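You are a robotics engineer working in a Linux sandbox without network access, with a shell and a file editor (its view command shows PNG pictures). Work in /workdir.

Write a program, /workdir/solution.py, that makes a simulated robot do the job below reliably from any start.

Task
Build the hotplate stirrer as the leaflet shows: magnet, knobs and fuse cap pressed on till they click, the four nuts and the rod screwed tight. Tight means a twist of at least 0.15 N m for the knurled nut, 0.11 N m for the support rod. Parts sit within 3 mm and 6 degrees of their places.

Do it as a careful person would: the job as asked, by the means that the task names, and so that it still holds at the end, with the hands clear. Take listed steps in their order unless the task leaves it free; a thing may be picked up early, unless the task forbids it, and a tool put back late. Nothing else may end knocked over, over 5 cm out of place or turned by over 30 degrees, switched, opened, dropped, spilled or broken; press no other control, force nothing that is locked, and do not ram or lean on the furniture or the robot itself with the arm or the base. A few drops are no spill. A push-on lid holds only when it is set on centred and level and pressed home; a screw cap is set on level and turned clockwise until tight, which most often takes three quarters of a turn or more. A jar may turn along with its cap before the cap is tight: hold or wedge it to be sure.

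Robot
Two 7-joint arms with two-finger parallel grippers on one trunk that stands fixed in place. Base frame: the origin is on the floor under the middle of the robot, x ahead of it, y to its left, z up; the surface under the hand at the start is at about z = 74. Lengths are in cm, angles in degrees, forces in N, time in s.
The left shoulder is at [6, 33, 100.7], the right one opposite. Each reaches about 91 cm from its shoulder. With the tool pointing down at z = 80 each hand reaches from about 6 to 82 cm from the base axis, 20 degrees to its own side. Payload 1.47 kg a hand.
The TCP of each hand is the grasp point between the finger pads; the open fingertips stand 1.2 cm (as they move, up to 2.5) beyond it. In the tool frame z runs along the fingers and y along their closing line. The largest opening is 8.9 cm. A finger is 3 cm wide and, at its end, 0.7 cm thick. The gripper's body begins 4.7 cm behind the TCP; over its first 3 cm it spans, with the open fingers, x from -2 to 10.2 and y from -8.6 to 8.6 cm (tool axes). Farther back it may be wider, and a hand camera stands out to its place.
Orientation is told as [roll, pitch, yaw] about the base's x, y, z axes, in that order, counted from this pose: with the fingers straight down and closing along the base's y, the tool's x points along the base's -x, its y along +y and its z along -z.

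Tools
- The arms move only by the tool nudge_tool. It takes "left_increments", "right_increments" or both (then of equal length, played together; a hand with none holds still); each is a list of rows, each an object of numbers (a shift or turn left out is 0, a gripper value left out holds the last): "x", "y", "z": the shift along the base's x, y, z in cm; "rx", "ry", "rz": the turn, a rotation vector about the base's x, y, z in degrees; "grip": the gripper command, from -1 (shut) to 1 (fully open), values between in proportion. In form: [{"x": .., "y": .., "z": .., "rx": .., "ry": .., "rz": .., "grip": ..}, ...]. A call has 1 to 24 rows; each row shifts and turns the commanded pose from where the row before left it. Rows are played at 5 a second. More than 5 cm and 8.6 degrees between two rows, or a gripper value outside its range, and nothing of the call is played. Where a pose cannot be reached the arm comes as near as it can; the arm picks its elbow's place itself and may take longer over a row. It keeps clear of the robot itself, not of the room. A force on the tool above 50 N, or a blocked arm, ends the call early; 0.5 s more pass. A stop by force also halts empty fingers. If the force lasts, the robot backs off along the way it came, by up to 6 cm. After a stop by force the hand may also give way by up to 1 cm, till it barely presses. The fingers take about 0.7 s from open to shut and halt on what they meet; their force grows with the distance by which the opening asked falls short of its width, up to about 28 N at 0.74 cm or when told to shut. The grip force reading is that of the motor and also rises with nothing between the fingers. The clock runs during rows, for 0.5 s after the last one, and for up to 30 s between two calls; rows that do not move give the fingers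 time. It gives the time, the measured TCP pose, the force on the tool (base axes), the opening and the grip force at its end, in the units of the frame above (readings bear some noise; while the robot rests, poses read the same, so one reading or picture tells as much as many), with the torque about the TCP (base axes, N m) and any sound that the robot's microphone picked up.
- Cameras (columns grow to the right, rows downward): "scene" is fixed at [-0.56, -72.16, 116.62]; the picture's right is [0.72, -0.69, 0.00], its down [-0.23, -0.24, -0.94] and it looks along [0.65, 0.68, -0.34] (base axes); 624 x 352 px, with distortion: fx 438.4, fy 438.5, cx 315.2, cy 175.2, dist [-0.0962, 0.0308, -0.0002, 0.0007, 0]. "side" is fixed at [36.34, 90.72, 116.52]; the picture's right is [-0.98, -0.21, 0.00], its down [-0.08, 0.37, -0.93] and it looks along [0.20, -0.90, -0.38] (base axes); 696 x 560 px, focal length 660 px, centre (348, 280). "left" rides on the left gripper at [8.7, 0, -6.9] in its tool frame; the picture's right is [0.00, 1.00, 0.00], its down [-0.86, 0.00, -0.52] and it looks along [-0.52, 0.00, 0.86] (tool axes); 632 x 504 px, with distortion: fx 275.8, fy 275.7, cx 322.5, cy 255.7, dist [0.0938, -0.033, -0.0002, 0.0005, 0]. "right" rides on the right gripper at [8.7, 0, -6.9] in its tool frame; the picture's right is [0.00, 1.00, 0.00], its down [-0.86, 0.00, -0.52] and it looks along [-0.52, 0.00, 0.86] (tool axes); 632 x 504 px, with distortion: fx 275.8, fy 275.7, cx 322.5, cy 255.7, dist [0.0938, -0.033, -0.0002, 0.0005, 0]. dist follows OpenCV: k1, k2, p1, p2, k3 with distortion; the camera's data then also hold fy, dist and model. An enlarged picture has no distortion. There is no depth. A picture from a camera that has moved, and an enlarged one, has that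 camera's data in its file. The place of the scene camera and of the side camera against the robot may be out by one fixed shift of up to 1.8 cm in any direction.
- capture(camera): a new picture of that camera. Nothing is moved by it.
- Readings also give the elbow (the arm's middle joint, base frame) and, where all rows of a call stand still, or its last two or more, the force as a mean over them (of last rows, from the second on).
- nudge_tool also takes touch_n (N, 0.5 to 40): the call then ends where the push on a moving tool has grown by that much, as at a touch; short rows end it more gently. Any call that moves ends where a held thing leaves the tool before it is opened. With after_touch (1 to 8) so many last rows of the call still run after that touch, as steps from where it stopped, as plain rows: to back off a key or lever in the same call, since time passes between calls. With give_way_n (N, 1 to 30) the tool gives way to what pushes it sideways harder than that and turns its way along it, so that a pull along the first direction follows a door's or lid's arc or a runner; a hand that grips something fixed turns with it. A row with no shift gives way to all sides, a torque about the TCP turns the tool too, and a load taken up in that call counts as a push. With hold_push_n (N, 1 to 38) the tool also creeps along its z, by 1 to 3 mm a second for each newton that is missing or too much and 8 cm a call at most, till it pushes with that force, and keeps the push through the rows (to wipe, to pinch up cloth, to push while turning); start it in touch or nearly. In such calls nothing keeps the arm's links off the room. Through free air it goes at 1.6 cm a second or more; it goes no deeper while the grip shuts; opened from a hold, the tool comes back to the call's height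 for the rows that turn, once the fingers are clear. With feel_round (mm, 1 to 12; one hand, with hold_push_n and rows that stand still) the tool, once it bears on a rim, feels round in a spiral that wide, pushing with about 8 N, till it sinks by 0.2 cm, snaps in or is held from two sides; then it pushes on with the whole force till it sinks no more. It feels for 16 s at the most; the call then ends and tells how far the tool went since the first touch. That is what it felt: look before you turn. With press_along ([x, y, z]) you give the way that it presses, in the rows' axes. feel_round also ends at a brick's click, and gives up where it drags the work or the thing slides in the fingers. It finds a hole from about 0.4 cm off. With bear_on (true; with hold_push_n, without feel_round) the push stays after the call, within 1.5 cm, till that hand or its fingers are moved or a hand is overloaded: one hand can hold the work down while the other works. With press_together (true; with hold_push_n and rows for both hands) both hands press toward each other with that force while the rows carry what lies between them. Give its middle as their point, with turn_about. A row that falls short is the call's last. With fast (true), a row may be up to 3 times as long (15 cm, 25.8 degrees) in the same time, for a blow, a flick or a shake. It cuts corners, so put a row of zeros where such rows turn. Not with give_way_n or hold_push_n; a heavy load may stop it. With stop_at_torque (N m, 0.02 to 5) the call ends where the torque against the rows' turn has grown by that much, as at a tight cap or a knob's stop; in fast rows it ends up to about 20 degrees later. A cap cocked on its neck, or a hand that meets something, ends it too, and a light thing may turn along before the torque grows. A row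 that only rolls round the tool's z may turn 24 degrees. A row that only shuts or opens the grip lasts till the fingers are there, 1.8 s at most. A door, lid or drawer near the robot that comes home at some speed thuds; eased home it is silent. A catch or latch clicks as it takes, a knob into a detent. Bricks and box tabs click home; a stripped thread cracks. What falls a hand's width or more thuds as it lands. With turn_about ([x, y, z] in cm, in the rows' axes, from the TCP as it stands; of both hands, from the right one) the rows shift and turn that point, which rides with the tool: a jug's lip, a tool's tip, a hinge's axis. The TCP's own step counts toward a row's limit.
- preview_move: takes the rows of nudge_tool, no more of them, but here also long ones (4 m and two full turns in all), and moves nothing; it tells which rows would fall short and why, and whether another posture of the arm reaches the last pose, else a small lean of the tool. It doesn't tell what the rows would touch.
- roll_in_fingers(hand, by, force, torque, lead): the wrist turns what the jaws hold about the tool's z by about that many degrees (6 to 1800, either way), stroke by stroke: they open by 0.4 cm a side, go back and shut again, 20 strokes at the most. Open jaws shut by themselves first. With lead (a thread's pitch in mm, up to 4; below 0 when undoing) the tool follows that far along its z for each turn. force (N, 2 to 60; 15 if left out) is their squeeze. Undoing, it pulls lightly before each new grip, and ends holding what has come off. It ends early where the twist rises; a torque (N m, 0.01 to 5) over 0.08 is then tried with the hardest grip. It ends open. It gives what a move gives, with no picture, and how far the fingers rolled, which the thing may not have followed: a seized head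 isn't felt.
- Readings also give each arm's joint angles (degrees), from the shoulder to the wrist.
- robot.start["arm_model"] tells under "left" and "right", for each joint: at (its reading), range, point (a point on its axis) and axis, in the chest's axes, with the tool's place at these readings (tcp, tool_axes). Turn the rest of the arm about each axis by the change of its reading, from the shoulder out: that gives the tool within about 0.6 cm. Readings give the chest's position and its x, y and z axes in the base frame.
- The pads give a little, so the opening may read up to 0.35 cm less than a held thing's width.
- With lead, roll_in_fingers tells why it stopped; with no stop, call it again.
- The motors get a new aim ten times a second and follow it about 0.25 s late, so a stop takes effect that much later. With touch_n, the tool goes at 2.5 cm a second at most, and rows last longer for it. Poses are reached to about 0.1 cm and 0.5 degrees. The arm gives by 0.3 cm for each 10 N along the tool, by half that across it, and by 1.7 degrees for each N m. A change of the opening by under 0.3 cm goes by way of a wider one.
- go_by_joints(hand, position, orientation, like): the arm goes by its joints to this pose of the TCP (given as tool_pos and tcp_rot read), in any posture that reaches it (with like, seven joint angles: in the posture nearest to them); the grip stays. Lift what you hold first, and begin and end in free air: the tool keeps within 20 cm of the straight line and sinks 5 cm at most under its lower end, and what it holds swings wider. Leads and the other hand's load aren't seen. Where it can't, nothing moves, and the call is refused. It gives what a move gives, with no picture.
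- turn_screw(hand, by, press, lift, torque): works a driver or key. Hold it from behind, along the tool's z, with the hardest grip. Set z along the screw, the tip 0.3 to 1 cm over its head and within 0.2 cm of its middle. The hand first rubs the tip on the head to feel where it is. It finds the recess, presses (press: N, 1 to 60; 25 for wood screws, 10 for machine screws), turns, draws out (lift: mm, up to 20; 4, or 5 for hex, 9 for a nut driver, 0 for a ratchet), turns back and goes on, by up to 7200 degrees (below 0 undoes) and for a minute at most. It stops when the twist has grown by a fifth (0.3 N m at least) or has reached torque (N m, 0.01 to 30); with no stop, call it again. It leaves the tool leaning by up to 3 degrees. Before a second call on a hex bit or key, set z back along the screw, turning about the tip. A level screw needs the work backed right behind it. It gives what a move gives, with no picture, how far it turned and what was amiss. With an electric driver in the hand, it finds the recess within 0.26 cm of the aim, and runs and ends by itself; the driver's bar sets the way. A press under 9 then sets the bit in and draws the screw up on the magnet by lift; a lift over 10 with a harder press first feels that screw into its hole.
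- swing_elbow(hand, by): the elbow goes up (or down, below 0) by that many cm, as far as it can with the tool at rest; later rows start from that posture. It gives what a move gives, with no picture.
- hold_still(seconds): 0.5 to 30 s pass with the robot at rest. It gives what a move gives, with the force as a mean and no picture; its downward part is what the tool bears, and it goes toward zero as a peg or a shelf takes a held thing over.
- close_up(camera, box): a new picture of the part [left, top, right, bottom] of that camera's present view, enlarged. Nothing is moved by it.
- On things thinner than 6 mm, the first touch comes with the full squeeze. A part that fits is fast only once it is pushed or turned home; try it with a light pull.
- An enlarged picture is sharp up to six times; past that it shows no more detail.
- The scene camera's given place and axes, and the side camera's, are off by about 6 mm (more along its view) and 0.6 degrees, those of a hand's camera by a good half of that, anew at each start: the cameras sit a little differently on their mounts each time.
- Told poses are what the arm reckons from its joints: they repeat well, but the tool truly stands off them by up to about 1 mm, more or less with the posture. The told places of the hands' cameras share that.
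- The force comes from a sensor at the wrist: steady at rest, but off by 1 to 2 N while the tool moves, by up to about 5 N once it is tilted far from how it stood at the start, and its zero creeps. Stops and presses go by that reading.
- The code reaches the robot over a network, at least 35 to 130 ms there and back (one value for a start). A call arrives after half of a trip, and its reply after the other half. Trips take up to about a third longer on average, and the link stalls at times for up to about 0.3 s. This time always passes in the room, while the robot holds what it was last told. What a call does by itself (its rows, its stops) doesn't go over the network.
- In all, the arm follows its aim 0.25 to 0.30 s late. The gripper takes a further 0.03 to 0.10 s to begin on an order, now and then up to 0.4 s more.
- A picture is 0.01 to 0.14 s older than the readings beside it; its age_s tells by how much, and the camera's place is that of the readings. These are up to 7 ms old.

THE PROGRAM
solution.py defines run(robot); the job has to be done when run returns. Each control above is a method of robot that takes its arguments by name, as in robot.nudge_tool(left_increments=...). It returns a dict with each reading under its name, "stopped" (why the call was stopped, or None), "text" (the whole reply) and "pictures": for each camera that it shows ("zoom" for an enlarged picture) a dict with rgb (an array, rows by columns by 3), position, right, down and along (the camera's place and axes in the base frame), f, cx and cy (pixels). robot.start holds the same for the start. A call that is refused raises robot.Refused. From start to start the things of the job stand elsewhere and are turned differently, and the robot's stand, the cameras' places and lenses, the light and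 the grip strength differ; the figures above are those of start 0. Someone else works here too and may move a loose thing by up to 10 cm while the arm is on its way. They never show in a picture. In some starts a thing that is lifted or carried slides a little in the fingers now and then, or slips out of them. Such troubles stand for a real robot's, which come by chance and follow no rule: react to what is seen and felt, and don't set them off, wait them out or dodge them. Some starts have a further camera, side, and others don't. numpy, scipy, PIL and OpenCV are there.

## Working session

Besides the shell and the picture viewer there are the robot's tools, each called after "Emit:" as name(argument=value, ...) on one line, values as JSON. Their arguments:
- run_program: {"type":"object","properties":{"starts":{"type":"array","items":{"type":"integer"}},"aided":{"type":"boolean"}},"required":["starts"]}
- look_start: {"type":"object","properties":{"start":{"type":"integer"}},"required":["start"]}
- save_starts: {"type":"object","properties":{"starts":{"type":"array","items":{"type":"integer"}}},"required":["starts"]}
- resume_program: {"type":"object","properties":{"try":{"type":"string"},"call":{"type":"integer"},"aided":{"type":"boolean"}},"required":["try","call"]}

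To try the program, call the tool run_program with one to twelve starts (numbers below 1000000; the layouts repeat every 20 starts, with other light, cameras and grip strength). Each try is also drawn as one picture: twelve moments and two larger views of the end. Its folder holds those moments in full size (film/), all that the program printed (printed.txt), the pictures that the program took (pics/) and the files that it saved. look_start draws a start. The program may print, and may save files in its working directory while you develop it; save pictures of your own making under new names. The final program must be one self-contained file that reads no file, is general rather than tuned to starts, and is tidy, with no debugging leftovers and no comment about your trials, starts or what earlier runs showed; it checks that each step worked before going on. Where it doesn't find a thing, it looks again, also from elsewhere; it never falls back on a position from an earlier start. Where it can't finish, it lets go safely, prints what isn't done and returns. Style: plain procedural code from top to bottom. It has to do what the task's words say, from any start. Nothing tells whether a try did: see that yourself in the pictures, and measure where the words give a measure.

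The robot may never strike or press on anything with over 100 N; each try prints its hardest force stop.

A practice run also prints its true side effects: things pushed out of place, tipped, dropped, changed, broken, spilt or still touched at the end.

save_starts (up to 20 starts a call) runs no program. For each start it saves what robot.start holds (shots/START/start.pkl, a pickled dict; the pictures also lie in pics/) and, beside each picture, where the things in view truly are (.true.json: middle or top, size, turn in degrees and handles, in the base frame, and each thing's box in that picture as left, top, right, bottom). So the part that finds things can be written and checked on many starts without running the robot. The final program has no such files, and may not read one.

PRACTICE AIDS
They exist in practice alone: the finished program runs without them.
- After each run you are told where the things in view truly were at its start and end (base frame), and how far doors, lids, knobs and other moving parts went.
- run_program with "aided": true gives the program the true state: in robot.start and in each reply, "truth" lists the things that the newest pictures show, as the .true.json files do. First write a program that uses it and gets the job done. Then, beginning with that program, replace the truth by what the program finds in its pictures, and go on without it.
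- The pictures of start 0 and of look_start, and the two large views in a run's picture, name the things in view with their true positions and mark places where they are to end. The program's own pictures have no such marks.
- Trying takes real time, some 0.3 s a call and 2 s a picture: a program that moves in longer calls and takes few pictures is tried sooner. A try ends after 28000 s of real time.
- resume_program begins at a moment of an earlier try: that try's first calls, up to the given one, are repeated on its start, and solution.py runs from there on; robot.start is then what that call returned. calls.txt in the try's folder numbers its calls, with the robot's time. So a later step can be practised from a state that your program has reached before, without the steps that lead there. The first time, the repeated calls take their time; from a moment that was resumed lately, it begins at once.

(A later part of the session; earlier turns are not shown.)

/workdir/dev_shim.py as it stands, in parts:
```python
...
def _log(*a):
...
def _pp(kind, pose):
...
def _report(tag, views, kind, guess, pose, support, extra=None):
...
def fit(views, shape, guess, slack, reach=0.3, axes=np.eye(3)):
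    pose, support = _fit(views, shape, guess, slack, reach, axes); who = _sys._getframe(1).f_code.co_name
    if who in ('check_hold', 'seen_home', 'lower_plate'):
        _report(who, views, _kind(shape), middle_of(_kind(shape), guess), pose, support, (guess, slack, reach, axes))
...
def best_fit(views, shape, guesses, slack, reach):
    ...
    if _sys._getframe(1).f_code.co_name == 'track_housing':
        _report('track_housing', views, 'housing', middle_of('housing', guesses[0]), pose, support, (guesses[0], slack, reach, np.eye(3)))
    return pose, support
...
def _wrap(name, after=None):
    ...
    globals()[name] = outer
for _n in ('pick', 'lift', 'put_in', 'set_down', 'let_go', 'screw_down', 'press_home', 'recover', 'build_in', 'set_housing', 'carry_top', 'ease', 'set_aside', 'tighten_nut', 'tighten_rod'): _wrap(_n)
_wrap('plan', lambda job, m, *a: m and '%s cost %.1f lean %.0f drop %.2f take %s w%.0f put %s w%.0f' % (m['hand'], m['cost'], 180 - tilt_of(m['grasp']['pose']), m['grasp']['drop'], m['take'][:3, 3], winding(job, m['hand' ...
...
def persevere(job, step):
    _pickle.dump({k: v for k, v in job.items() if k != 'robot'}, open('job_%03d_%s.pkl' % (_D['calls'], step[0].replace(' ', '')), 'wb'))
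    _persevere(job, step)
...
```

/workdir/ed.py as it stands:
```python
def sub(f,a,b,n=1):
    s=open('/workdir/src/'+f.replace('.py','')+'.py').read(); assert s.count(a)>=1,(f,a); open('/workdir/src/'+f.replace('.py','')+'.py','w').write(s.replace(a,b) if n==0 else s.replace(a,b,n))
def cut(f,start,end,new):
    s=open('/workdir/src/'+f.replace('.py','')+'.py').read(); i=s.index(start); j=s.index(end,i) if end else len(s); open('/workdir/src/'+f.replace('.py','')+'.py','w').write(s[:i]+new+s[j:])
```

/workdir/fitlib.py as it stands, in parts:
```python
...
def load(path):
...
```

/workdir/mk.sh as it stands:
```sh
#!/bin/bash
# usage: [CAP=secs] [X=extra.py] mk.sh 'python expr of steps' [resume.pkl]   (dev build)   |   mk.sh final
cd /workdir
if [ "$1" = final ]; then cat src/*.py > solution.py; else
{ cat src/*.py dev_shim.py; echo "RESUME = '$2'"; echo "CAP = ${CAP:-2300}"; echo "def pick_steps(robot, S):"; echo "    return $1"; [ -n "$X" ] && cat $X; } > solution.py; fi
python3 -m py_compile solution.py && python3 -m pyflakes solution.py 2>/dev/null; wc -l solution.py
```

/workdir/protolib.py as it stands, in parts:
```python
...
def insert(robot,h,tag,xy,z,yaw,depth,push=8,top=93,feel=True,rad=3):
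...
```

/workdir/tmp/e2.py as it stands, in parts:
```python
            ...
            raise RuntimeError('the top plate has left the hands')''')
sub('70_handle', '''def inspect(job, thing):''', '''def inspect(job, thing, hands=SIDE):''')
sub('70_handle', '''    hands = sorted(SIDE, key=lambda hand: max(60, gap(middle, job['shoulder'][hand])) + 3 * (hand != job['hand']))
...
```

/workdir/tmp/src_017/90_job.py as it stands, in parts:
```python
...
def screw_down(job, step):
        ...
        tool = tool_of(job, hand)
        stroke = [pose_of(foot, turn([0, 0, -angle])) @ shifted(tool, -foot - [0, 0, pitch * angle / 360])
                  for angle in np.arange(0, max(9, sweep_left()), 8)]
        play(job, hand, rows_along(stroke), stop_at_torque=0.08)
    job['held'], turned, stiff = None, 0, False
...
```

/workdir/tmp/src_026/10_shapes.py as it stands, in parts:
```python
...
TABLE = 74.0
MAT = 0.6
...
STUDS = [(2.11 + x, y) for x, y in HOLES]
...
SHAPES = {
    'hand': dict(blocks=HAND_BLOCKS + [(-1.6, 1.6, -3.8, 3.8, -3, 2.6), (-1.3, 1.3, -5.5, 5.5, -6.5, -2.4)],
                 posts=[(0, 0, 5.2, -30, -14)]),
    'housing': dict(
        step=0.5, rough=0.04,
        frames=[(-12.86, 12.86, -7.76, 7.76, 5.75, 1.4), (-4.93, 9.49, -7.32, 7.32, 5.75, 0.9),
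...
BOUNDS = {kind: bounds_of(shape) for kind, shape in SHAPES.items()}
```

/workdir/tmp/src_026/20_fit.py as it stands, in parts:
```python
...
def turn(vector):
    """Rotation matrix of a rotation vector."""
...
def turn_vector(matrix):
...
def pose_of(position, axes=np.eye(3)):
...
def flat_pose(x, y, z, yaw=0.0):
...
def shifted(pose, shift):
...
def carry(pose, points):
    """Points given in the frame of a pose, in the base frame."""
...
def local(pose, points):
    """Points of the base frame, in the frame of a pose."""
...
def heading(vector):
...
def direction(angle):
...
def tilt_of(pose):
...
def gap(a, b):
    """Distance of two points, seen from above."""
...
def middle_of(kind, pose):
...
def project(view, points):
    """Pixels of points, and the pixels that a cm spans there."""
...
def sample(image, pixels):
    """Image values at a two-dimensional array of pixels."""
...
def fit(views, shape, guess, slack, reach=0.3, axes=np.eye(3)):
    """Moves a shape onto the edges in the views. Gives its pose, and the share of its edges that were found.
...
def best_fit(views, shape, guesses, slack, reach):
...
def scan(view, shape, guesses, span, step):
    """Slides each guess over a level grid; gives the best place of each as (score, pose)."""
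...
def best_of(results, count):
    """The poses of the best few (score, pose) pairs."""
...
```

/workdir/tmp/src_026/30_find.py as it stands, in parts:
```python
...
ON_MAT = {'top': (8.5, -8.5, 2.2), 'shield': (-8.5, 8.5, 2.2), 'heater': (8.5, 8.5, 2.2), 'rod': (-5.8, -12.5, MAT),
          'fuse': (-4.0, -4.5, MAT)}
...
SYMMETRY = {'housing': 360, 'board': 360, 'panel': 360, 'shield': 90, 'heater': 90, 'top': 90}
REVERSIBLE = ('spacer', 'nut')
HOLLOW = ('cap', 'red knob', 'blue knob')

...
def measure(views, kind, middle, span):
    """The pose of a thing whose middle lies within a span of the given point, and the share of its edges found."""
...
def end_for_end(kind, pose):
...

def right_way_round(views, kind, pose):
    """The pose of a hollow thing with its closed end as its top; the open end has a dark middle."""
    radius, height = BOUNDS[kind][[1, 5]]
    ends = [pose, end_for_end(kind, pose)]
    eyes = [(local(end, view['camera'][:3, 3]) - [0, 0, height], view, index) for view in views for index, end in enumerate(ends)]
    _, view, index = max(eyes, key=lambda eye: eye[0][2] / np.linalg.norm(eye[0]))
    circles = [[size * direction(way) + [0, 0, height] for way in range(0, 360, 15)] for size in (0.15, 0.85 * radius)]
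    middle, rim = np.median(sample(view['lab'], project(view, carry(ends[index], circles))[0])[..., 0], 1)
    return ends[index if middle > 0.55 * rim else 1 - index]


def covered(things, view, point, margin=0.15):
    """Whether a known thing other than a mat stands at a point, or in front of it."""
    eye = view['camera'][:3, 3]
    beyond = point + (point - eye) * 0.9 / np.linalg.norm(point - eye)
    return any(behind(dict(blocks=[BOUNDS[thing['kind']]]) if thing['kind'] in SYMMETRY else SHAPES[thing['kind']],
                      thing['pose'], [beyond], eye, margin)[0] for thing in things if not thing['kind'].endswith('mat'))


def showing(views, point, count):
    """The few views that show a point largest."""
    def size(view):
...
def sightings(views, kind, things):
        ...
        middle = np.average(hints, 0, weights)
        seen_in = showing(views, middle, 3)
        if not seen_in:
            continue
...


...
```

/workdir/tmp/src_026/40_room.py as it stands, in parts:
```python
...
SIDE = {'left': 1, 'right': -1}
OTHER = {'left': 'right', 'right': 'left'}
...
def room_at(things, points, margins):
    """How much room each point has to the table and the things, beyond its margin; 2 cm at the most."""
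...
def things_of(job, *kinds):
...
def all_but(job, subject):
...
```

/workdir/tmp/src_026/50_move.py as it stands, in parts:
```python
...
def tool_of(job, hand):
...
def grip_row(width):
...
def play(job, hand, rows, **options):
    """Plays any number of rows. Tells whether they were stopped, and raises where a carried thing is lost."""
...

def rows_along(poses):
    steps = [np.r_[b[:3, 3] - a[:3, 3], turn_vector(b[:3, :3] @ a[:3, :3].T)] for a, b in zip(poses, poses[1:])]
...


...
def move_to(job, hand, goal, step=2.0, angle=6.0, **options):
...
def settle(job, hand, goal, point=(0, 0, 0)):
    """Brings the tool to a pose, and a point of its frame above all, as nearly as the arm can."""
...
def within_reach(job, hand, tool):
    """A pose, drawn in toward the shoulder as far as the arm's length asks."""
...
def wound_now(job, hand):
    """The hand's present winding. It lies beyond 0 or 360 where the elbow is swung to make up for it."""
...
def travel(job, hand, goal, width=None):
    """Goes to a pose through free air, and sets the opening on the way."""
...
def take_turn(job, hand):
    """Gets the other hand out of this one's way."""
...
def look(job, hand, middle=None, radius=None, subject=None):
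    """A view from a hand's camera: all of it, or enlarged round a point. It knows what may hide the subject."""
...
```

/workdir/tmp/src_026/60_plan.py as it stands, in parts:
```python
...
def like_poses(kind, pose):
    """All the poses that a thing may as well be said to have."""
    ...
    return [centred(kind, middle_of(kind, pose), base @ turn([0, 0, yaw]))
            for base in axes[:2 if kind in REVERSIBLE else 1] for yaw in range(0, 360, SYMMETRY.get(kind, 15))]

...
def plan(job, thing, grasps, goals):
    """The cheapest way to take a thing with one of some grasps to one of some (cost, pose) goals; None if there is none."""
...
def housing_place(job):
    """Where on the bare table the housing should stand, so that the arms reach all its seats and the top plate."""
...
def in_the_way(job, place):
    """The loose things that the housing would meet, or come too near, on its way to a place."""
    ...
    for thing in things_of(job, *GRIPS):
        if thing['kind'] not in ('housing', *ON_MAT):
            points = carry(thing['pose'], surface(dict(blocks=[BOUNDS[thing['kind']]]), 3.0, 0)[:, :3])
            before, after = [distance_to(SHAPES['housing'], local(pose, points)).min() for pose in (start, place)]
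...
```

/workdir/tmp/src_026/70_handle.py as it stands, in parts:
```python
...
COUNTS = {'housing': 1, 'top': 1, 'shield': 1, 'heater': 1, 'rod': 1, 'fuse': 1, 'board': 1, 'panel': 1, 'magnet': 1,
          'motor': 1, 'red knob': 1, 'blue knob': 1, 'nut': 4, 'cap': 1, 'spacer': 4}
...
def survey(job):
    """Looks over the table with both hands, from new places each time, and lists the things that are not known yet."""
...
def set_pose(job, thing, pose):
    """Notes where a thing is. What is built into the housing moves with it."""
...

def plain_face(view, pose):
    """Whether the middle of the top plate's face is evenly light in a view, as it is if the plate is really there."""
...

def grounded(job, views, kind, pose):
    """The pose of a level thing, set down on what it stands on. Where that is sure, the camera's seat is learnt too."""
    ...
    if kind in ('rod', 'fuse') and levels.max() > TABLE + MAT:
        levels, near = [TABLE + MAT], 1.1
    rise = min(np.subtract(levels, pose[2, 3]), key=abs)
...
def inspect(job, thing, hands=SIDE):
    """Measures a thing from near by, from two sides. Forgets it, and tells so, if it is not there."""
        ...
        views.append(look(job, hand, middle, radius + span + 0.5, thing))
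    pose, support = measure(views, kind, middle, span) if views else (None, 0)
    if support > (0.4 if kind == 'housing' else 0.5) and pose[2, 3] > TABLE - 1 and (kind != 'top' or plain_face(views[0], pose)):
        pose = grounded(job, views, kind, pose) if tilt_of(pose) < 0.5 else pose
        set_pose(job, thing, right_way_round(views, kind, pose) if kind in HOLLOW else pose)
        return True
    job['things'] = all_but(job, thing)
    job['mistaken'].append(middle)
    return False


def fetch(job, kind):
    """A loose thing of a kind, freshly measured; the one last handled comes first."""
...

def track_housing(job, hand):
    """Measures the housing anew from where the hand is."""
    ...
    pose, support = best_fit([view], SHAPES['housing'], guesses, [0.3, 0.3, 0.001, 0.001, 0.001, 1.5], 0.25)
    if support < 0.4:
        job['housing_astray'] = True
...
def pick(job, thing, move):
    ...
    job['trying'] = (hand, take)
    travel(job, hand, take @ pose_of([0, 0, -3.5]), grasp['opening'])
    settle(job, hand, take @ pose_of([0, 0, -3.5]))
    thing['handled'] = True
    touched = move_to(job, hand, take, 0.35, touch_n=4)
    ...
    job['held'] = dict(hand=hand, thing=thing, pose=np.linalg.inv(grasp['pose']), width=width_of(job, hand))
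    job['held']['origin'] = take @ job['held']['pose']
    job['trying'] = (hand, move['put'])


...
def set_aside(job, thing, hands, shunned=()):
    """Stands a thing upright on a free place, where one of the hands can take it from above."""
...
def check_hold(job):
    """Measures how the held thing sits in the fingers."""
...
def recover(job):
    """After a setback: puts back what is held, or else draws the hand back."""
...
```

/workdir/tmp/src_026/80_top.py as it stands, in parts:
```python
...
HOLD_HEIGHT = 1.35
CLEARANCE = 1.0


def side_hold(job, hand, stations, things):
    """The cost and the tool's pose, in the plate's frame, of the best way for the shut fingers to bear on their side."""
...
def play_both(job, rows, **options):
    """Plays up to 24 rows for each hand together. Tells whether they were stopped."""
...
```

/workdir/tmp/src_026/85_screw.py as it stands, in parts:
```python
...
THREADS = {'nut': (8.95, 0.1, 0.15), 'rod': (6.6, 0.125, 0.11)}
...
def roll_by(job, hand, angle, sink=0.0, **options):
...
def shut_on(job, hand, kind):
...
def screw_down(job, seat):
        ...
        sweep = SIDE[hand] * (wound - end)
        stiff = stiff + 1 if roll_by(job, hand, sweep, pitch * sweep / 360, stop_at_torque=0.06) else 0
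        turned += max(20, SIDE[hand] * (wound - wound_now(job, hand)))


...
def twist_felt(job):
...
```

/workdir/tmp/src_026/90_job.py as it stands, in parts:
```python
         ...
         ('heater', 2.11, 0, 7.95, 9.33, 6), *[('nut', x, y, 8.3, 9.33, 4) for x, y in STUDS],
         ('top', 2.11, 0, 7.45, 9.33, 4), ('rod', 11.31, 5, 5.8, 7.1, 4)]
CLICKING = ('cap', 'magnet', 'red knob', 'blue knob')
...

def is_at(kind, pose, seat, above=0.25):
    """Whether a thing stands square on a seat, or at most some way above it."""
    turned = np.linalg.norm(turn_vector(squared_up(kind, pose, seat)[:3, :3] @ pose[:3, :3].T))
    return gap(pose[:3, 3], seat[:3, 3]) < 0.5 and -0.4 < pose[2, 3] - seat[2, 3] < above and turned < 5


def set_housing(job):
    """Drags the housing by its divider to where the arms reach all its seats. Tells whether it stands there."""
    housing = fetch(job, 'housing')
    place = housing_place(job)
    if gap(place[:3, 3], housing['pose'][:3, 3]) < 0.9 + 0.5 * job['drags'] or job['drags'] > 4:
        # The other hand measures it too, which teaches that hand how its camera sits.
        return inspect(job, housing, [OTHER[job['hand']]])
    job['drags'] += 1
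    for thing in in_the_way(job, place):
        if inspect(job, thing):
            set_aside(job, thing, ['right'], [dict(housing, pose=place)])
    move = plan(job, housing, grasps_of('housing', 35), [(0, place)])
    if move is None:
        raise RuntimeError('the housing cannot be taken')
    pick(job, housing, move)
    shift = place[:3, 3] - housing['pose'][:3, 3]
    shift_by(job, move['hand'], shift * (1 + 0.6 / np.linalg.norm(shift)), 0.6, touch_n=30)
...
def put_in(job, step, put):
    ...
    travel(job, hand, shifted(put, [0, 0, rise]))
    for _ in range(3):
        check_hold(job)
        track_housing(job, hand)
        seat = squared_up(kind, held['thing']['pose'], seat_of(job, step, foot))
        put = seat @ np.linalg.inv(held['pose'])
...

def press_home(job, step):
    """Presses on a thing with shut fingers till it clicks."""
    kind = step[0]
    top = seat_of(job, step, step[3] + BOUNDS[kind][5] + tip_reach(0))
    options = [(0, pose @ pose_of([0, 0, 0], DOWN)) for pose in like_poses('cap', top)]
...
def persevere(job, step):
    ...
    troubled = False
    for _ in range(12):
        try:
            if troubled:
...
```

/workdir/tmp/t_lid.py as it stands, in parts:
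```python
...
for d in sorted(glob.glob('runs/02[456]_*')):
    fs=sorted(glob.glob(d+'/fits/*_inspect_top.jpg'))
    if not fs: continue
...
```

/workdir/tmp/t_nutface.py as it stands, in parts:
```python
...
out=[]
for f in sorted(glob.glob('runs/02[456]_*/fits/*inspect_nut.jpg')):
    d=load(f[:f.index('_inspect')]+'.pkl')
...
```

```bash
cd /workdir && cat > tmp/fix1.py <<'E'
import sys; sys.path.insert(0,'/workdir')
from ed import *
# 1 housing
cut('90_job','def set_housing(job):','    move = plan(job, housing, grasps_of','''def set_housing(job):
    """Drags the housing by its divider to where the arms reach all its seats. Tells whether it stands there."""
    housing = fetch(job, 'housing')
    place = housing_place(job)
    shut = any('seat' in panel for panel in things_of(job, 'panel'))
    if gap(place[:3, 3], housing['pose'][:3, 3]) < 0.9 + 0.5 * job['drags'] or job['drags'] > 4 or shut:
        # The other hand measures it too, which teaches that hand how its camera sits.
        return inspect(job, housing, [OTHER[job['hand']]])
    if any(len(things_of(job, kind)) < count for kind, count in COUNTS.items()):
        survey(job)
    for thing in in_the_way(job, place):
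        if not inspect(job, thing):
            return False
        set_aside(job, thing, ['right'], [dict(housing, pose=place)])
    job['drags'] += 1
''')
sub('60_plan',"        if thing['kind'] not in ('housing', *ON_MAT):\n            points","        if thing['kind'] not in ('housing', *ON_MAT) and 'seat' not in thing:\n            points")
sub('90_job',"    for _ in range(12):\n        try:","    for _ in range(16):\n        try:")
# 2 nut
sub('30_find',"REVERSIBLE = ('spacer', 'nut')\nHOLLOW = ('cap', 'red knob', 'blue knob')","ONE_WAY_UP = ('cap', 'red knob', 'blue knob', 'nut')")
sub('60_plan',"axes[:2 if kind in REVERSIBLE else 1]","axes[:2 if kind == 'spacer' else 1]")
sub('70_handle',"if kind in HOLLOW else","if kind in ONE_WAY_UP else")
cut('30_find','def right_way_round','def covered','''def right_way_round(views, kind, pose):
    """The pose of a thing with its proper top as its top. An open end has a dark middle, a nut's underside a countersink."""
    radius, height = BOUNDS[kind][[1, 5]]
    ends = [pose, end_for_end(kind, pose)]
    eyes = [(local(end, view['camera'][:3, 3]) - [0, 0, height], view, index) for view in views for index, end in enumerate(ends)]
    _, best_view, index = max(eyes, key=lambda eye: eye[0][2] / np.linalg.norm(eye[0]))

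    def lightness(view, *sizes):
        circles = [[size * direction(way) + [0, 0, height] for way in range(0, 360, 15)] for size in sizes]
        return sample(view['lab'], project(view, carry(ends[index], circles))[0])[..., 0]

    if kind == 'nut':
        is_top = all(np.median(np.abs(lightness(view, 0.38) - lightness(view, 0.52)))
                     < 0.24 * np.percentile(lightness(view, 0.55, 0.7, 0.85), 90)
                     for eye, view, end in eyes if end == index and eye[2] > 0.4 * np.linalg.norm(eye))
    else:
        is_top = np.median(lightness(best_view, 0.15)) > 0.55 * np.median(lightness(best_view, 0.85 * radius))
    return ends[index if is_top else 1 - index]


''')
# 3 stiff strokes
sub('85_screw',"""        stiff = stiff + 1 if roll_by(job, hand, sweep, pitch * sweep / 360, stop_at_torque=0.06) else 0
        turned += max(20, SIDE[hand] * (wound - wound_now(job, hand)))
""","""        stopped = roll_by(job, hand, sweep, pitch * sweep / 360, stop_at_torque=0.06)
        stroke = SIDE[hand] * (wound - wound_now(job, hand))
        stiff = stiff + 1 if stopped and stroke < 10 else int(stopped)
        turned += max(20, stroke)
""")
sub('85_screw',"        stroke = [pose_of(foot, turn([0, 0, -angle]))","        poses = [pose_of(foot, turn([0, 0, -angle]))")
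sub('85_screw',"rows_along(stroke)","rows_along(poses)")
# 4 pre-grasp
sub('70_handle',"""    travel(job, hand, take @ pose_of([0, 0, -3.5]), grasp['opening'])
    settle(job, hand, take @ pose_of([0, 0, -3.5]))
""","""    ready = within_reach(job, hand, take @ pose_of([0, 0, -6.5 if thing['kind'] == 'rod' else -3.5]))
    travel(job, hand, ready, grasp['opening'])
    settle(job, hand, ready)
""")
# 5
sub('70_handle',"[TABLE + MAT], 1.1","[TABLE + MAT], 3.0")
# 7
sub('70_handle',"""    if support > (0.4 if kind == 'housing' else 0.5) and pose[2, 3] > TABLE - 1 and (kind != 'top' or plain_face(views[0], pose)):
""","""    if support > (0.4 if kind == 'housing' else 0.5) and plausible(job, views, kind, pose):
""")
sub('70_handle',"""    job['things'] = all_but(job, thing)
    job['mistaken'].append(middle)
    return False
""","""    forget(job, thing)
    return False
""")
cut('70_handle','def plain_face','def grounded','''def plausible(job, views, kind, pose):
    """Whether a fit can be the thing itself, and not just like edges of something else."""
    if kind == 'top':
        pixels = project(views[0], carry(pose, [[x, y, BOUNDS['top'][5]] for x in range(-4, 5) for y in range(-4, 5)]))[0]
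        dark, light = np.percentile(sample(views[0]['lab'], pixels[None])[0, :, 0], [20, 80])
        return dark > max(40, 0.8 * light)
    lures = things_of(job, 'leaflet', 'rod') if kind != 'rod' else []
    return pose[2, 3] > TABLE - 1 and room_at(lures, middle_of(kind, pose)[None], np.zeros(1))[0] > 0.3


def forget(job, thing):
    job['things'] = all_but(job, thing)
    job['mistaken'].append(middle_of(thing['kind'], thing['pose']))


''')
sub('70_handle',"""            if inspect(job, thing):
                return thing
""","""            thing['goes'] = thing.get('goes', 0) + 1
            if thing['goes'] > 3 and 'felt' not in thing and kind in ('spacer', 'nut', 'cap'):
                forget(job, thing)
            elif inspect(job, thing):
                return thing
""")
sub('70_handle',"""    job['held']['origin'] = take @ job['held']['pose']
""","""    job['held']['origin'] = take @ job['held']['pose']
    thing['felt'] = True
""")
sub('30_find',"        seen_in = showing(views, middle, 3)\n","        seen_in = showing([view for view in views if kind in ON_MAT or not covered(things, view, middle)], middle, 3)\n")
# 8
cut('70_handle','def track_housing',"    if support < 0.4:",'''def track_housing(job, hand, trust):
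    """Measures the housing anew from where the hand is. Its last pose is preferred by some share of the edges."""
    housing, slack = things_of(job, 'housing')[0], [0.3, 0.3, 0.001, 0.001, 0.001, 1.5]
    view = look(job, hand, subject=housing)
    pose, support = fit([view], SHAPES['housing'], housing['pose'], slack, 0.25)
    turned = [housing['pose'] @ flat_pose(0, 0, 0, yaw) for yaw in np.arange(-4, 4.1, 0.5)]
    other = best_fit([view], SHAPES['housing'], best_of(scan(view, SHAPES['housing'], turned, 1.2, 0.12), 3), slack, 0.25)
    if other[1] > support + trust * (support > 0.5):
        pose, support = other
''')
sub('90_job',"""    for _ in range(3):
        check_hold(job)
        track_housing(job, hand)
""","""    for trust in (0.2, 0, 0):
        check_hold(job)
        track_housing(job, hand, trust)
""")
# 9 lid
sub('70_handle',"""    pose, support = measure(views, kind, middle, span) if views else (None, 0)
""","""    job['views'] = views
    pose, support = measure(views, kind, middle, span) if views else (None, 0)
""")
open('/workdir/src/80_top.py','a').write('''

def nudge_top(job, plate, goal):
    """Pushes the top plate with shut fingers, on the side to which a pose's y points, till it has that pose."""
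    faces = {hand: goal @ flat_pose(0, 0, 0, 90 - 90 * side) for hand, side in SIDE.items()}
    holds = {hand: side_hold(job, hand, [faces[hand]] * 2, all_but(job, plate)) for hand in SIDE}
    hand = min(SIDE, key=lambda hand: holds[hand][0] + 0.5 * (hand != job['hand']))
    if holds[hand][1] is not None:
        tool = faces[hand] @ holds[hand][1]
        beside = shifted(tool, CLEARANCE * goal[:3, 1])
        take_turn(job, hand)
        travel(job, hand, shifted(beside, [0, 0, 2.5]), 0)
        if not move_to(job, hand, beside, 0.4, touch_n=4):
            settle(job, hand, beside)
            move_to(job, hand, tool, 0.12, touch_n=6)
        move_to(job, hand, shifted(beside, [0, 0, 1.5]), 0.5)


def off_centre(job, plate):
    """How far the top plate lies off the middle of the studs, with the housing measured in the same views as the plate."""
    housing, slack = things_of(job, 'housing')[0], [0.3, 0.3, 0.001, 0.001, 0.001, 1.5]
    level = flat_pose(*plate['pose'][:2, 3], TABLE + TOP_FOOT, heading(plate['pose'][:3, 0]))
    plate['pose'] = fit(job['views'], SHAPES['top'], level, slack, 0.2)[0]
    views = [dict(view, hidden_by=view['hidden_by'][:1] + [(SHAPES[thing['kind']], thing['pose']) for thing in all_but(job, housing)])
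             for view in job['views']]
    pose, support = fit(views, SHAPES['housing'], housing['pose'], slack, 0.3)
    if support > 0.4:
        set_pose(job, housing, pose)
    return (plate['pose'][:3, 3] - carry(housing['pose'], [*np.mean(STUDS, 0), 0])) * [1, 1, 0]


def centre_top(job, plate):
    """The top plate has more play on the heater than its place allows, so it is nudged to the middle."""
    deeper, off = {}, off_centre(job, plate)
    for _ in range(4):
        if np.linalg.norm(off) < 0.17:
            return
        for goal in like_poses('top', plate['pose']):
            side, proud = round(heading(goal[:3, 1]) / 90) % 4, off @ goal[:3, 1]
            if proud > 0.1:
                deeper[side] = deeper[side] + proud if side in deeper else 0
                nudge_top(job, plate, shifted(goal, -off - deeper[side] * goal[:3, 1]))
        if not inspect(job, plate):
            raise RuntimeError('the top plate is not seen')
        off = off_centre(job, plate)
    if np.linalg.norm(off) > 0.27:
        raise RuntimeError('the top plate stays off its middle')
''')
sub('80_top',"CLEARANCE = 1.0\n","CLEARANCE = 1.0\nTOP_FOOT = 7.45\n")
sub('90_job',"('top', 2.11, 0, 7.45, 9.33, 4)","('top', 2.11, 0, TOP_FOOT, 9.33, 4)")
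sub('90_job',"""        press_home(job, step)
    thing['seat']""","""        press_home(job, step)
    if kind == 'top':
        centre_top(job, thing)
    thing['seat']""")
E
python3 tmp/fix1.py && ./mk.sh final && grep -n "is_at(kind, thing" src/90_job.py
```

```text
1948 solution.py
121:        return inspect(job, thing) and is_at(kind, thing['pose'], seat, 0.4) and tilt_of(thing['pose']) < 2
124:    return (support > 0.5 and is_at(kind, pose, seat)) or (inspect(job, thing) and is_at(kind, thing['pose'], seat))
132:    started = is_at(kind, thing['pose'], home, seat[2, 3] - home[2, 3] + 0.25)
```

```bash
cd /workdir && python3 - <<'E'
from ed import *
sub('90_job',"""        return inspect(job, thing) and is_at(kind, thing['pose'], seat, 0.4) and tilt_of(thing['pose']) < 2
""","""        return inspect(job, thing) and is_at(kind, thing['pose'], seat, 0.4, 0.9) and tilt_of(thing['pose']) < 2
""")
sub('90_job',"def is_at(kind, pose, seat, above=0.25):\n    \"\"\"Whether a thing stands square on a seat, or at most some way above it.\"\"\"","def is_at(kind, pose, seat, above=0.25, aside=0.5):\n    \"\"\"Whether a thing stands square on a seat, or at most some way above and beside it.\"\"\"")
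sub('90_job',"seat[:3, 3]) < 0.5 and -0.4","seat[:3, 3]) < aside and -0.4")
s=open('dev_shim.py').read()
s=s.replace("if who in ('check_hold', 'seen_home', 'lower_plate'):","if who in ('check_hold', 'seen_home', 'lower_plate', 'track_housing', 'off_centre'):")
s=s.replace("        _report('track_housing', views, 'housing', middle_of('housing', guesses[0]), pose, support, (guesses[0], slack, reach, np.eye(3)))","        _log('   other', _pp('housing', pose), 'support %.2f' % support)")
s=s.replace("if k != 'robot'}","if k not in ('robot', 'views')}")
s=s.replace("'tighten_rod'): _wrap(_n)","'tighten_rod', 'nudge_top', 'forget'): _wrap(_n)\n_wrap('off_centre', lambda job, out, *a: out)")
open('dev_shim.py','w').write(s)
E
cat > tmp/t_nutway.py <<'E'
import sys; sys.path.insert(0,'/workdir')
from fitlib import *
n=0
for f in sorted(glob.glob('runs/02[456]_*/fits/*inspect_nut.jpg')):
    d=load(f[:f.index('_inspect')]+'.pkl')
    if d['support']<0.5: continue
    p=right_way_round(d['views'],'nut',d['pose']); n+=1
    if tilt_of(p)>20: print(f[5:-16],round(tilt_of(p)),round(d['support'],2),middle_of('nut',p))
print(n)
E
python3 tmp/t_nutway.py; python3 tmp/t_rodtw.py '026' | tail -20; cat tmp/t_rodtw.py; df -h /workdir | tail -1
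```

```text
024_start120/fits/089 23 0.95 [61.89 -9.94 75.13]
024_start125/fits/083 36 0.96 [ 38.19 -33.56  75.13]
024_start127/fits/068 35 0.92 [ 48.24 -35.31  74.89]
026_start164/fits/073 22 0.96 [ 40.66 -13.84  74.88]
026_start165/fits/071 35 0.93 [ 38.34 -33.37  75.01]
026_start171/fits/074 25 0.81 [66.82 -6.46 74.81]
026_start174/fits/078 38 0.99 [ 71.74 -18.52  75.13]
026_start175/fits/082 24 0.94 [ 77.04 -30.52  74.9 ]
026_start176/fits/076 33 0.98 [65.37 -9.28 74.98]
026_start178/fits/064 24 0.94 [ 42.86 -20.72  74.96]
026_start179/fits/088 180 0.89 [ 61.84 -21.68  75.13]
026_start179/fits/091 29 0.75 [49.25 -3.86 82.47]
026_start179/fits/092 180 0.81 [51.94 26.05 75.13]
026_start179/fits/095 180 0.93 [48.82 -3.51 82.86]
026_start179/fits/096 180 0.94 [48.8  -3.52 82.82]
026_start179/fits/097 180 0.93 [48.78 -3.54 82.81]
128
026_start161 ['28', '28'] |z[ 0.85  0.15 -0.5 ] 0.05+0.10 0.07+0.07
026_start164 ['23', '22'] |z[ 0.87  0.   -0.5 ] 0.02+0.08 0.06+0.02 0.04+0.07 0.05+0.07 0.08+0.03 0.08+-0.01 |z[ 0.66 -0.56 -0.5 ] |z[ 0.87  0.   -0.5 ] 0.05+-0.03 0.06+0.01 0.06+0.03 0.09+0.00 0.07+0.05 0.08+0.03 |z[ 0.87  0.   -0.5 ] 0.06+0.01 0.08+0.08
026_start165 ['24', '24'] |z[ 0.85  0.15 -0.5 ] 0.12+0.09 0.09+0.11
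026_start166 ['26', '26'] |z[ 0.85  0.15 -0.5 ] 0.08+0.14 0.04+0.11
026_start171 ['28', '28'] |z[ 0.85  0.15 -0.5 ] 0.06+0.06 0.10+0.05
026_start174 ['28', '28'] |z[ 0.87  0.   -0.5 ] 0.11+0.09 0.09+0.07
026_start175 ['28', '27'] |z[ 0.85  0.15 -0.5 ] 0.03+0.16 0.03+0.10
026_start176 ['28', '28'] |z[ 0.85  0.15 -0.5 ] 0.04+0.11 0.05+0.13
026_start178 ['28', '28'] |z[ 0.85  0.15 -0.5 ] 0.10+0.07 0.07+0.06
import re,glob,sys,numpy as np
for f in sorted(glob.glob('runs/%s_*/trace.txt'%sys.argv[1])):
    L=open(f).read().split('\n')
    out=[];side=''
    for i,l in enumerate(L):
        if 'helping_pose' in l: out.append('|'+re.search(r'z\[.*?\]',l).group(0))
        if re.search(r'nudge 20  l .* r \[',l) and '/2' in l and 'press_tog' not in l:
            T=lambda s:[float(x.split(',')[2]) for x in re.findall(r'T\[(.*?)\]',s)]
            a,b=np.array(T(l)),np.array(T(L[i+1]))
            g=re.findall(r'w[\d.]+/(\d+)',l)
            out.append('%.2f+%.2f'%tuple(a-b))
    if out: print(f[5:-10],g,' '.join(out))
/dev/vda        252G  5.9G   76G   8% /
```

```bash
cd /workdir && cat > tmp/x_rod.py <<'E'

_rwr = right_way_round
def _run(robot):
    global right_way_round
    job = new_job(robot)
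    try:
        while not set_housing(job): pass
        job['housing_astray'] = False
    except RuntimeError as e:
        print('housing', e); recover(job)
    persevere(job, STEPS[0])
    try:
        nut = fetch(job, 'nut'); nut['handled'] = True
        # turn it over on purpose
        if tilt_of(nut['pose']) > 10:
            set_aside(job, nut, ['right']); inspect(job, nut)
        nut['pose'] = end_for_end('nut', nut['pose'])
        set_aside(job, nut, ['right']); axis = nut['pose'][:3, 2].copy()
        inspect(job, nut); _log('LYING', _pp('nut', nut['pose']), nut['pose'][:3, 2])
        if tilt_of(nut['pose']) > 50 and tilt_of(nut['pose']) < 130:
            nut['pose'] = end_for_end('nut', nut['pose'])
            set_aside(job, nut, ['right'])
        for _ in range(5):
            nut = fetch(job, 'nut'); _log('NUT', _pp('nut', nut['pose']), nut['pose'][:3, 2])
            if tilt_of(nut['pose']) < 10: break
            set_aside(job, nut, ['right'])
    except RuntimeError as e:
        print('nut', e); recover(job)
_loosen = loosen
def loosen(job, hand, kind):
    if _sys._getframe(1).f_code.co_name == 'tighten_rod':
        for h in SIDE:
            for thr in (0.06, 0.075, 0.09, 0.105, 0.12):
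                w0 = wound_now(job, h); t0 = tool_of(job, h)
                shut_on(job, h, 'rod'); z = job['read'][h + '_torque'][2]
                st = play(job, h, [dict(rz=-1.5)] * 14, stop_at_torque=thr)
                a = job['read'][h + '_torque'][2]; ang = turn_vector(tool_of(job, h)[:3, :3] @ t0[:3, :3].T)[2]
                play(job, h, [grip_row(2.5)])
                _log('SLIP', h, 'lower' if h == hand else 'upper', thr, st, 'turned %.1f' % ang, 'rest %.3f  vs shut %.3f' % (a - job['read'][h + '_torque'][2], a - z))
                move_to(job, h, t0)
        for rate, n in ((1.5, 16), (6, 4), (0.5, 24)):
          for _ in range(2):
            for h in SIDE: shut_on(job, h, 'rod')
            play_both(job, {h: [dict(rz=-rate)] * n for h in SIDE})
            a = twist_felt(job)
            play_both(job, {h: [{}] * 10 for h in SIDE})
            b = twist_felt(job)
            play_both(job, {h: [grip_row(2.5)] for h in SIDE})
            _log('BOTH', rate, 'rest %.3f later %.3f' % (a - twist_felt(job), b - twist_felt(job)))
            play_both(job, {h: [dict(rz=rate * n / 4)] * 4 for h in SIDE})
    _loosen(job, hand, kind)
THREADS['rod'] = (6.6, 0.125, -0.05)
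E
CAP=900 X=tmp/x_rod.py ./mk.sh 'S[19:]'
```

```text
2100 solution.py
```

Emit:
run_program(starts=[164,107,113,165,161,179])

```text
start 164: the program ran to its end; ended at 398 s after 197 calls; force stops 0; side effects: none; picture: runs/027_start164/film.png
truly, at the start (base frame, cm): hotplate housing middle [46.0, -3.0, 78.7], turned -90.0 degrees; stirrer motor middle [56.5, -19.5, 76.6], turned -90.0 degrees; circuit board middle [44.6, -48.3, 76.7], turned -140.0 degrees; control panel middle [65.0, -37.2, 75.5], turned 38.0 degrees; fuse middle [42.4, 20.4, 76.2], turned -89.0 degrees; heat shield middle [37.8, 33.3, 76.7], turned -89.0 degrees; ceramic spacer middle [33.2, -37.5, 75.6], turned -123.0 degrees; ceramic spacer middle [49.3, -38.7, 75.6], turned 78.0 degrees; ceramic spacer middle [29.4, -33.1, 75.6], turned -139.0 degrees; ceramic spacer middle [62.6, -18.0, 74.7], turned -86.0 degrees; heater plate middle [54.8, 33.5, 76.9], turned -89.0 degrees; white top plate middle [55.0, 16.5, 77.4], turned -89.0 degrees; ring magnet middle [59.3, -26.0, 75.1], turned -108.0 degrees; red knob middle [46.5, -15.5, 75.5], turned -46.0 degrees; blue knob middle [28.1, -22.9, 75.4], turned 76.0 degrees; fuse cap middle [27.4, -5.8, 75.0], turned 114.0 degrees
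truly, at the end (base frame, cm): hotplate housing middle [42.9, -3.6, 78.7], turned -90.0 degrees; stirrer motor middle [56.5, -19.5, 76.6], turned -90.0 degrees; circuit board middle [44.6, -48.3, 76.7], turned -140.0 degrees; control panel middle [65.0, -37.2, 75.5], turned 38.0 degrees; fuse middle [42.4, 20.4, 76.2], turned -89.0 degrees; heat shield middle [37.8, 33.3, 76.7], turned -89.0 degrees; ceramic spacer middle [33.2, -37.5, 75.6], turned -123.0 degrees; ceramic spacer middle [49.3, -38.7, 75.6], turned 78.0 degrees; ceramic spacer middle [29.4, -33.1, 75.6], turned -139.0 degrees; ceramic spacer middle [62.6, -18.0, 74.7], turned -86.0 degrees; heater plate middle [54.8, 33.5, 76.9], turned -89.0 degrees; white top plate middle [55.0, 16.5, 77.4], turned -89.0 degrees; ring magnet middle [59.3, -26.0, 75.1], turned -108.0 degrees; red knob middle [46.5, -15.5, 75.5], turned -46.0 degrees; blue knob middle [28.1, -22.9, 75.4], turned 76.0 degrees; fuse cap middle [27.4, -5.8, 75.0], turned 114.0 degrees
nut the nut cannot be taken where it is
robot time 398, real 634, cpu 54, calls 197, MB 211

start 107: the program ran to its end; ended at 575 s after 269 calls; force stops 0; side effects: none; picture: runs/027_start107/film.png
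truly, at the start (base frame, cm): hotplate housing middle [67.1, -7.4, 78.7], turned -89.0 degrees; stirrer motor middle [76.5, -24.5, 76.6], turned -90.0 degrees; circuit board middle [67.1, -51.0, 76.9], turned 93.0 degrees; control panel middle [83.4, -45.6, 75.2], turned 68.0 degrees; fuse middle [58.8, 15.8, 76.2], turned -88.0 degrees; heat shield middle [53.9, 28.7, 76.7], turned -88.0 degrees; ceramic spacer middle [51.7, -21.6, 75.6], turned 19.0 degrees; ceramic spacer middle [83.4, -32.2, 74.7], turned 94.0 degrees; ceramic spacer middle [78.3, -32.3, 75.6], turned 72.0 degrees; ceramic spacer middle [56.1, -18.6, 75.0], turned 140.0 degrees; heater plate middle [70.9, 29.2, 76.9], turned -88.0 degrees; white top plate middle [71.4, 12.2, 77.4], turned -88.0 degrees; ring magnet middle [71.8, -30.9, 75.1], turned -7.0 degrees; red knob middle [47.9, -43.9, 75.3], turned 91.0 degrees; blue knob middle [59.0, -50.2, 75.5], turned 131.0 degrees; fuse cap middle [50.3, -12.5, 75.0], turned -45.0 degrees
truly, at the end (base frame, cm): hotplate housing middle [55.3, -10.9, 78.7], turned -89.0 degrees; stirrer motor middle [76.5, -24.5, 76.6], turned -90.0 degrees; circuit board middle [67.1, -51.0, 76.9], turned 93.0 degrees; control panel middle [83.4, -45.6, 75.2], turned 68.0 degrees; fuse middle [58.8, 15.8, 76.2], turned -88.0 degrees; heat shield middle [53.9, 28.7, 76.7], turned -88.0 degrees; ceramic spacer middle [51.7, -21.6, 75.6], turned 19.0 degrees; ceramic spacer middle [83.4, -32.2, 74.7], turned 94.0 degrees; ceramic spacer middle [78.3, -32.3, 75.6], turned 72.0 degrees; ceramic spacer middle [64.0, -29.5, 75.6], turned 125.0 degrees; heater plate middle [70.9, 29.2, 76.9], turned -88.0 degrees; white top plate middle [71.4, 12.2, 77.4], turned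 -88.0 degrees; ring magnet middle [71.8, -30.9, 75.1], turned -7.0 degrees; red knob middle [47.9, -43.9, 75.3], turned 91.0 degrees; blue knob middle [59.0, -50.2, 75.5], turned 131.0 degrees; fuse cap middle [55.9, -26.0, 75.6], turned -61.0 degrees
nut the nut cannot be taken where it is
robot time 575, real 876, cpu 73, calls 269, MB 237

start 113: the program crashed; ended at 323 s after 170 calls; force stops 0; side effects: none; picture: runs/027_start113/film.png
truly, at the start (base frame, cm): hotplate housing middle [62.2, -2.3, 78.7], turned 94.0 degrees; stirrer motor middle [81.3, 2.8, 76.1], turned 174.0 degrees; circuit board middle [67.0, -38.5, 77.3], turned -90.0 degrees; control panel middle [76.6, -38.5, 76.1], turned -90.0 degrees; fuse middle [60.8, 21.0, 76.2], turned -86.0 degrees; heat shield middle [55.3, 33.7, 76.7], turned -86.0 degrees; ceramic spacer middle [54.3, -40.6, 75.6], turned 140.0 degrees; ceramic spacer middle [92.3, -35.4, 75.0], turned 93.0 degrees; ceramic spacer middle [60.6, -13.7, 75.0], turned -130.0 degrees; ceramic spacer middle [80.5, -21.9, 75.6], turned 44.0 degrees; heater plate middle [72.3, 34.9, 76.9], turned -86.0 degrees; white top plate middle [73.6, 18.0, 77.4], turned -86.0 degrees; ring magnet middle [60.4, -22.0, 75.1], turned 121.0 degrees; red knob middle [73.5, -19.0, 75.5], turned 38.0 degrees; blue knob middle [50.6, -35.6, 75.5], turned 169.0 degrees; fuse cap middle [63.9, 13.7, 75.6], turned -123.0 degrees
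truly, at the end (base frame, cm): hotplate housing middle [62.2, -2.3, 78.7], turned 94.0 degrees; stirrer motor middle [81.3, 2.8, 76.1], turned 174.0 degrees; circuit board middle [67.0, -38.5, 77.3], turned -90.0 degrees; control panel middle [76.6, -38.5, 76.1], turned -90.0 degrees; fuse middle [60.8, 21.0, 76.2], turned -86.0 degrees; heat shield middle [55.3, 33.7, 76.7], turned -86.0 degrees; ceramic spacer middle [54.3, -40.6, 75.6], turned 140.0 degrees; ceramic spacer middle [92.3, -35.4, 75.0], turned 93.0 degrees; ceramic spacer middle [60.6, -13.7, 75.0], turned -130.0 degrees; ceramic spacer middle [80.5, -21.9, 75.6], turned 44.0 degrees; heater plate middle [72.3, 34.9, 76.9], turned -86.0 degrees; white top plate middle [73.6, 18.0, 77.4], turned -86.0 degrees; ring magnet middle [60.4, -22.0, 75.1], turned 121.0 degrees; red knob middle [73.5, -19.0, 75.5], turned 38.0 degrees; blue knob middle [50.6, -35.6, 75.5], turned 169.0 degrees; fuse cap middle [63.9, 13.7, 75.6], turned -123.0 degrees
housing the fingers met something at the housing
setback: the fingers met something at the housing
setback: the fingers met something at the housing
setback: the fingers met something at the housing
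setback: the fingers met something at the housing
setback: no hand can bring the rod to its seat
setback: no hand can bring the rod to its seat
setback: no hand can bring the rod to its seat
setback: no hand can bring the rod to its seat
setback: no hand can bring the rod to its seat
setback: no hand can bring the rod to its seat
setback: no hand can bring the rod to its seat
setback: no hand can bring the rod to its seat
setback: no hand can bring the rod to its seat
setback: no hand can bring the rod to its seat
setback: no hand can bring the rod to its seat
robot time 322, real 505, cpu 79, calls 170, MB 240
Traceback (most recent call last):
  File "solution.py", line 2043, in run
    try: _run(_Robot(robot))
         ~~~~^^^^^^^^^^^^^^^
  File "solution.py", line 2059, in _run
    persevere(job, STEPS[0])
    ~~~~~~~~~^^^^^^^^^^^^^^^
  File "solution.py", line 2035, in persevere
    _persevere(job, step)
    ~~~~~~~~~~^^^^^^^^^^^
  File "solution.py", line 1931, in persevere
    raise LookupError(f'the {step[0]} could not be built in')
LookupError: the rod could not be built in

start 165: the program ran to its end; ended at 508 s after 241 calls; force stops 0; side effects: none; picture: runs/027_start165/film.png
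truly, at the start (base frame, cm): hotplate housing middle [57.4, 2.3, 78.7], turned -84.0 degrees; stirrer motor middle [55.9, -14.2, 76.6], turned 68.0 degrees; circuit board middle [53.0, -43.4, 76.4], turned -13.0 degrees; control panel middle [71.9, -32.5, 75.5], turned 79.0 degrees; fuse middle [52.6, 26.5, 76.2], turned -89.0 degrees; heat shield middle [47.8, 39.4, 76.7], turned -89.0 degrees; ceramic spacer middle [35.9, -8.1, 75.0], turned 152.0 degrees; ceramic spacer middle [40.3, -13.8, 75.6], turned -68.0 degrees; ceramic spacer middle [70.8, -16.3, 75.6], turned 60.0 degrees; ceramic spacer middle [57.5, -27.3, 75.6], turned 176.0 degrees; heater plate middle [64.8, 39.7, 76.9], turned -89.0 degrees; white top plate middle [65.2, 22.7, 77.4], turned -89.0 degrees; ring magnet middle [64.7, -21.1, 75.1], turned -13.0 degrees; red knob middle [36.1, -26.7, 74.9], turned 145.0 degrees; blue knob middle [44.2, -30.5, 75.5], turned -114.0 degrees; fuse cap middle [39.1, 24.4, 75.3], turned 76.0 degrees
truly, at the end (base frame, cm): hotplate housing middle [49.8, 2.8, 78.7], turned -86.0 degrees; stirrer motor middle [55.9, -14.2, 76.6], turned 68.0 degrees; circuit board middle [53.0, -43.4, 76.4], turned -13.0 degrees; control panel middle [71.9, -32.5, 75.5], turned 79.0 degrees; fuse middle [52.6, 26.5, 76.2], turned -89.0 degrees; heat shield middle [47.8, 39.4, 76.7], turned -89.0 degrees; ceramic spacer middle [35.9, -8.1, 75.0], turned 152.0 degrees; ceramic spacer middle [40.3, -13.8, 75.6], turned -68.0 degrees; ceramic spacer middle [70.8, -16.3, 75.6], turned 60.0 degrees; ceramic spacer middle [57.5, -27.3, 75.6], turned 176.0 degrees; heater plate middle [64.8, 39.7, 76.9], turned -89.0 degrees; white top plate middle [65.2, 22.7, 77.4], turned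 -89.0 degrees; ring magnet middle [64.7, -21.1, 75.1], turned -13.0 degrees; red knob middle [36.1, -26.7, 74.9], turned 145.0 degrees; blue knob middle [44.2, -30.5, 75.5], turned -114.0 degrees; fuse cap middle [39.1, 24.4, 75.3], turned 76.0 degrees
nut the nut cannot be taken where it is
robot time 508, real 819, cpu 65, calls 241, MB 211

start 161: the program ran to its end; ended at 492 s after 247 calls; force stops 0; side effects: none; picture: runs/027_start161/film.png
truly, at the start (base frame, cm): hotplate housing middle [62.9, 8.1, 78.7], turned -94.0 degrees; stirrer motor middle [74.4, -7.1, 76.6], turned 146.0 degrees; circuit board middle [44.8, -13.5, 76.5], turned -1.0 degrees; control panel middle [70.4, -29.5, 76.1], turned -90.0 degrees; fuse middle [56.4, 31.0, 76.2], turned -89.0 degrees; heat shield middle [51.7, 44.0, 76.7], turned -89.0 degrees; ceramic spacer middle [53.9, -30.0, 75.6], turned -46.0 degrees; ceramic spacer middle [77.0, -18.6, 74.7], turned 91.0 degrees; ceramic spacer middle [55.3, -9.6, 75.6], turned 73.0 degrees; ceramic spacer middle [71.3, -14.8, 75.6], turned 130.0 degrees; heater plate middle [68.7, 44.2, 76.9], turned -89.0 degrees; white top plate middle [68.9, 27.2, 77.4], turned -89.0 degrees; ring magnet middle [88.3, -30.8, 74.5], turned 95.0 degrees; red knob middle [45.4, -22.1, 75.5], turned 91.0 degrees; blue knob middle [44.6, 4.8, 74.9], turned -22.0 degrees; fuse cap middle [41.9, 31.4, 75.0], turned 69.0 degrees
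truly, at the end (base frame, cm): hotplate housing middle [50.8, 6.8, 78.7], turned -93.0 degrees; stirrer motor middle [74.4, -7.1, 76.6], turned 146.0 degrees; circuit board middle [44.8, -13.5, 76.5], turned -1.0 degrees; control panel middle [70.4, -29.5, 76.1], turned -90.0 degrees; fuse middle [56.4, 31.0, 76.2], turned -89.0 degrees; heat shield middle [51.7, 44.0, 76.7], turned -89.0 degrees; ceramic spacer middle [53.9, -30.0, 75.6], turned -46.0 degrees; ceramic spacer middle [77.0, -18.6, 74.7], turned 91.0 degrees; ceramic spacer middle [55.3, -9.6, 75.6], turned 73.0 degrees; ceramic spacer middle [71.3, -14.8, 75.6], turned 130.0 degrees; heater plate middle [68.7, 44.2, 76.9], turned -89.0 degrees; white top plate middle [68.9, 27.2, 77.4], turned -89.0 degrees; ring magnet middle [88.3, -30.8, 74.5], turned 95.0 degrees; red knob middle [45.4, -22.1, 75.5], turned 91.0 degrees; blue knob middle [41.1, 18.9, 74.9], turned 5.0 degrees; fuse cap middle [41.9, 31.4, 75.0], turned 69.0 degrees
nut the nut cannot be taken where it is
robot time 492, real 795, cpu 74, calls 246, MB 211

start 179: the program ran to its end; ended at 447 s after 224 calls; force stops 0; side effects: none; picture: runs/027_start179/film.png
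truly, at the start (base frame, cm): hotplate housing middle [59.0, 2.3, 78.7], turned -95.0 degrees; stirrer motor middle [43.9, -25.8, 76.6], turned -83.0 degrees; circuit board middle [56.3, -28.5, 76.9], turned 30.0 degrees; control panel middle [71.6, -33.5, 76.1], turned -90.0 degrees; fuse middle [57.4, 25.8, 76.2], turned -92.0 degrees; heat shield middle [53.4, 39.0, 76.7], turned -92.0 degrees; ceramic spacer middle [42.6, 5.8, 75.0], turned 39.0 degrees; ceramic spacer middle [78.8, -15.8, 75.0], turned 54.0 degrees; ceramic spacer middle [79.3, -43.0, 75.0], turned 85.0 degrees; ceramic spacer middle [78.7, -19.6, 75.0], turned 89.0 degrees; heater plate middle [70.4, 38.3, 76.9], turned -92.0 degrees; white top plate middle [69.7, 21.3, 77.4], turned -92.0 degrees; ring magnet middle [55.6, -38.7, 75.1], turned -97.0 degrees; red knob middle [84.0, -32.2, 74.9], turned -43.0 degrees; blue knob middle [43.1, -16.0, 75.4], turned 45.0 degrees; fuse cap middle [41.3, 19.8, 75.0], turned 89.0 degrees
truly, at the end (base frame, cm): hotplate housing middle [52.3, 1.4, 78.7], turned -94.0 degrees; stirrer motor middle [43.9, -25.8, 76.6], turned -83.0 degrees; circuit board middle [56.3, -28.5, 76.9], turned 30.0 degrees; control panel middle [71.6, -33.5, 76.1], turned -90.0 degrees; fuse middle [57.4, 25.8, 76.2], turned -92.0 degrees; heat shield middle [53.4, 39.0, 76.7], turned -92.0 degrees; ceramic spacer middle [41.6, 13.5, 75.0], turned 43.0 degrees; ceramic spacer middle [78.8, -15.8, 75.0], turned 54.0 degrees; ceramic spacer middle [79.3, -43.0, 75.0], turned 85.0 degrees; ceramic spacer middle [78.7, -19.6, 75.0], turned 89.0 degrees; heater plate middle [70.4, 38.3, 76.9], turned -92.0 degrees; white top plate middle [69.7, 21.3, 77.4], turned -92.0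 degrees; ring magnet middle [55.6, -38.7, 75.1], turned -97.0 degrees; red knob middle [84.0, -32.2, 74.9], turned -43.0 degrees; blue knob middle [43.1, -16.0, 75.4], turned 45.0 degrees; fuse cap middle [41.3, 19.8, 75.0], turned 89.0 degrees
nut the nut cannot be taken where it is
robot time 447, real 731, cpu 53, calls 224, MB 211
```

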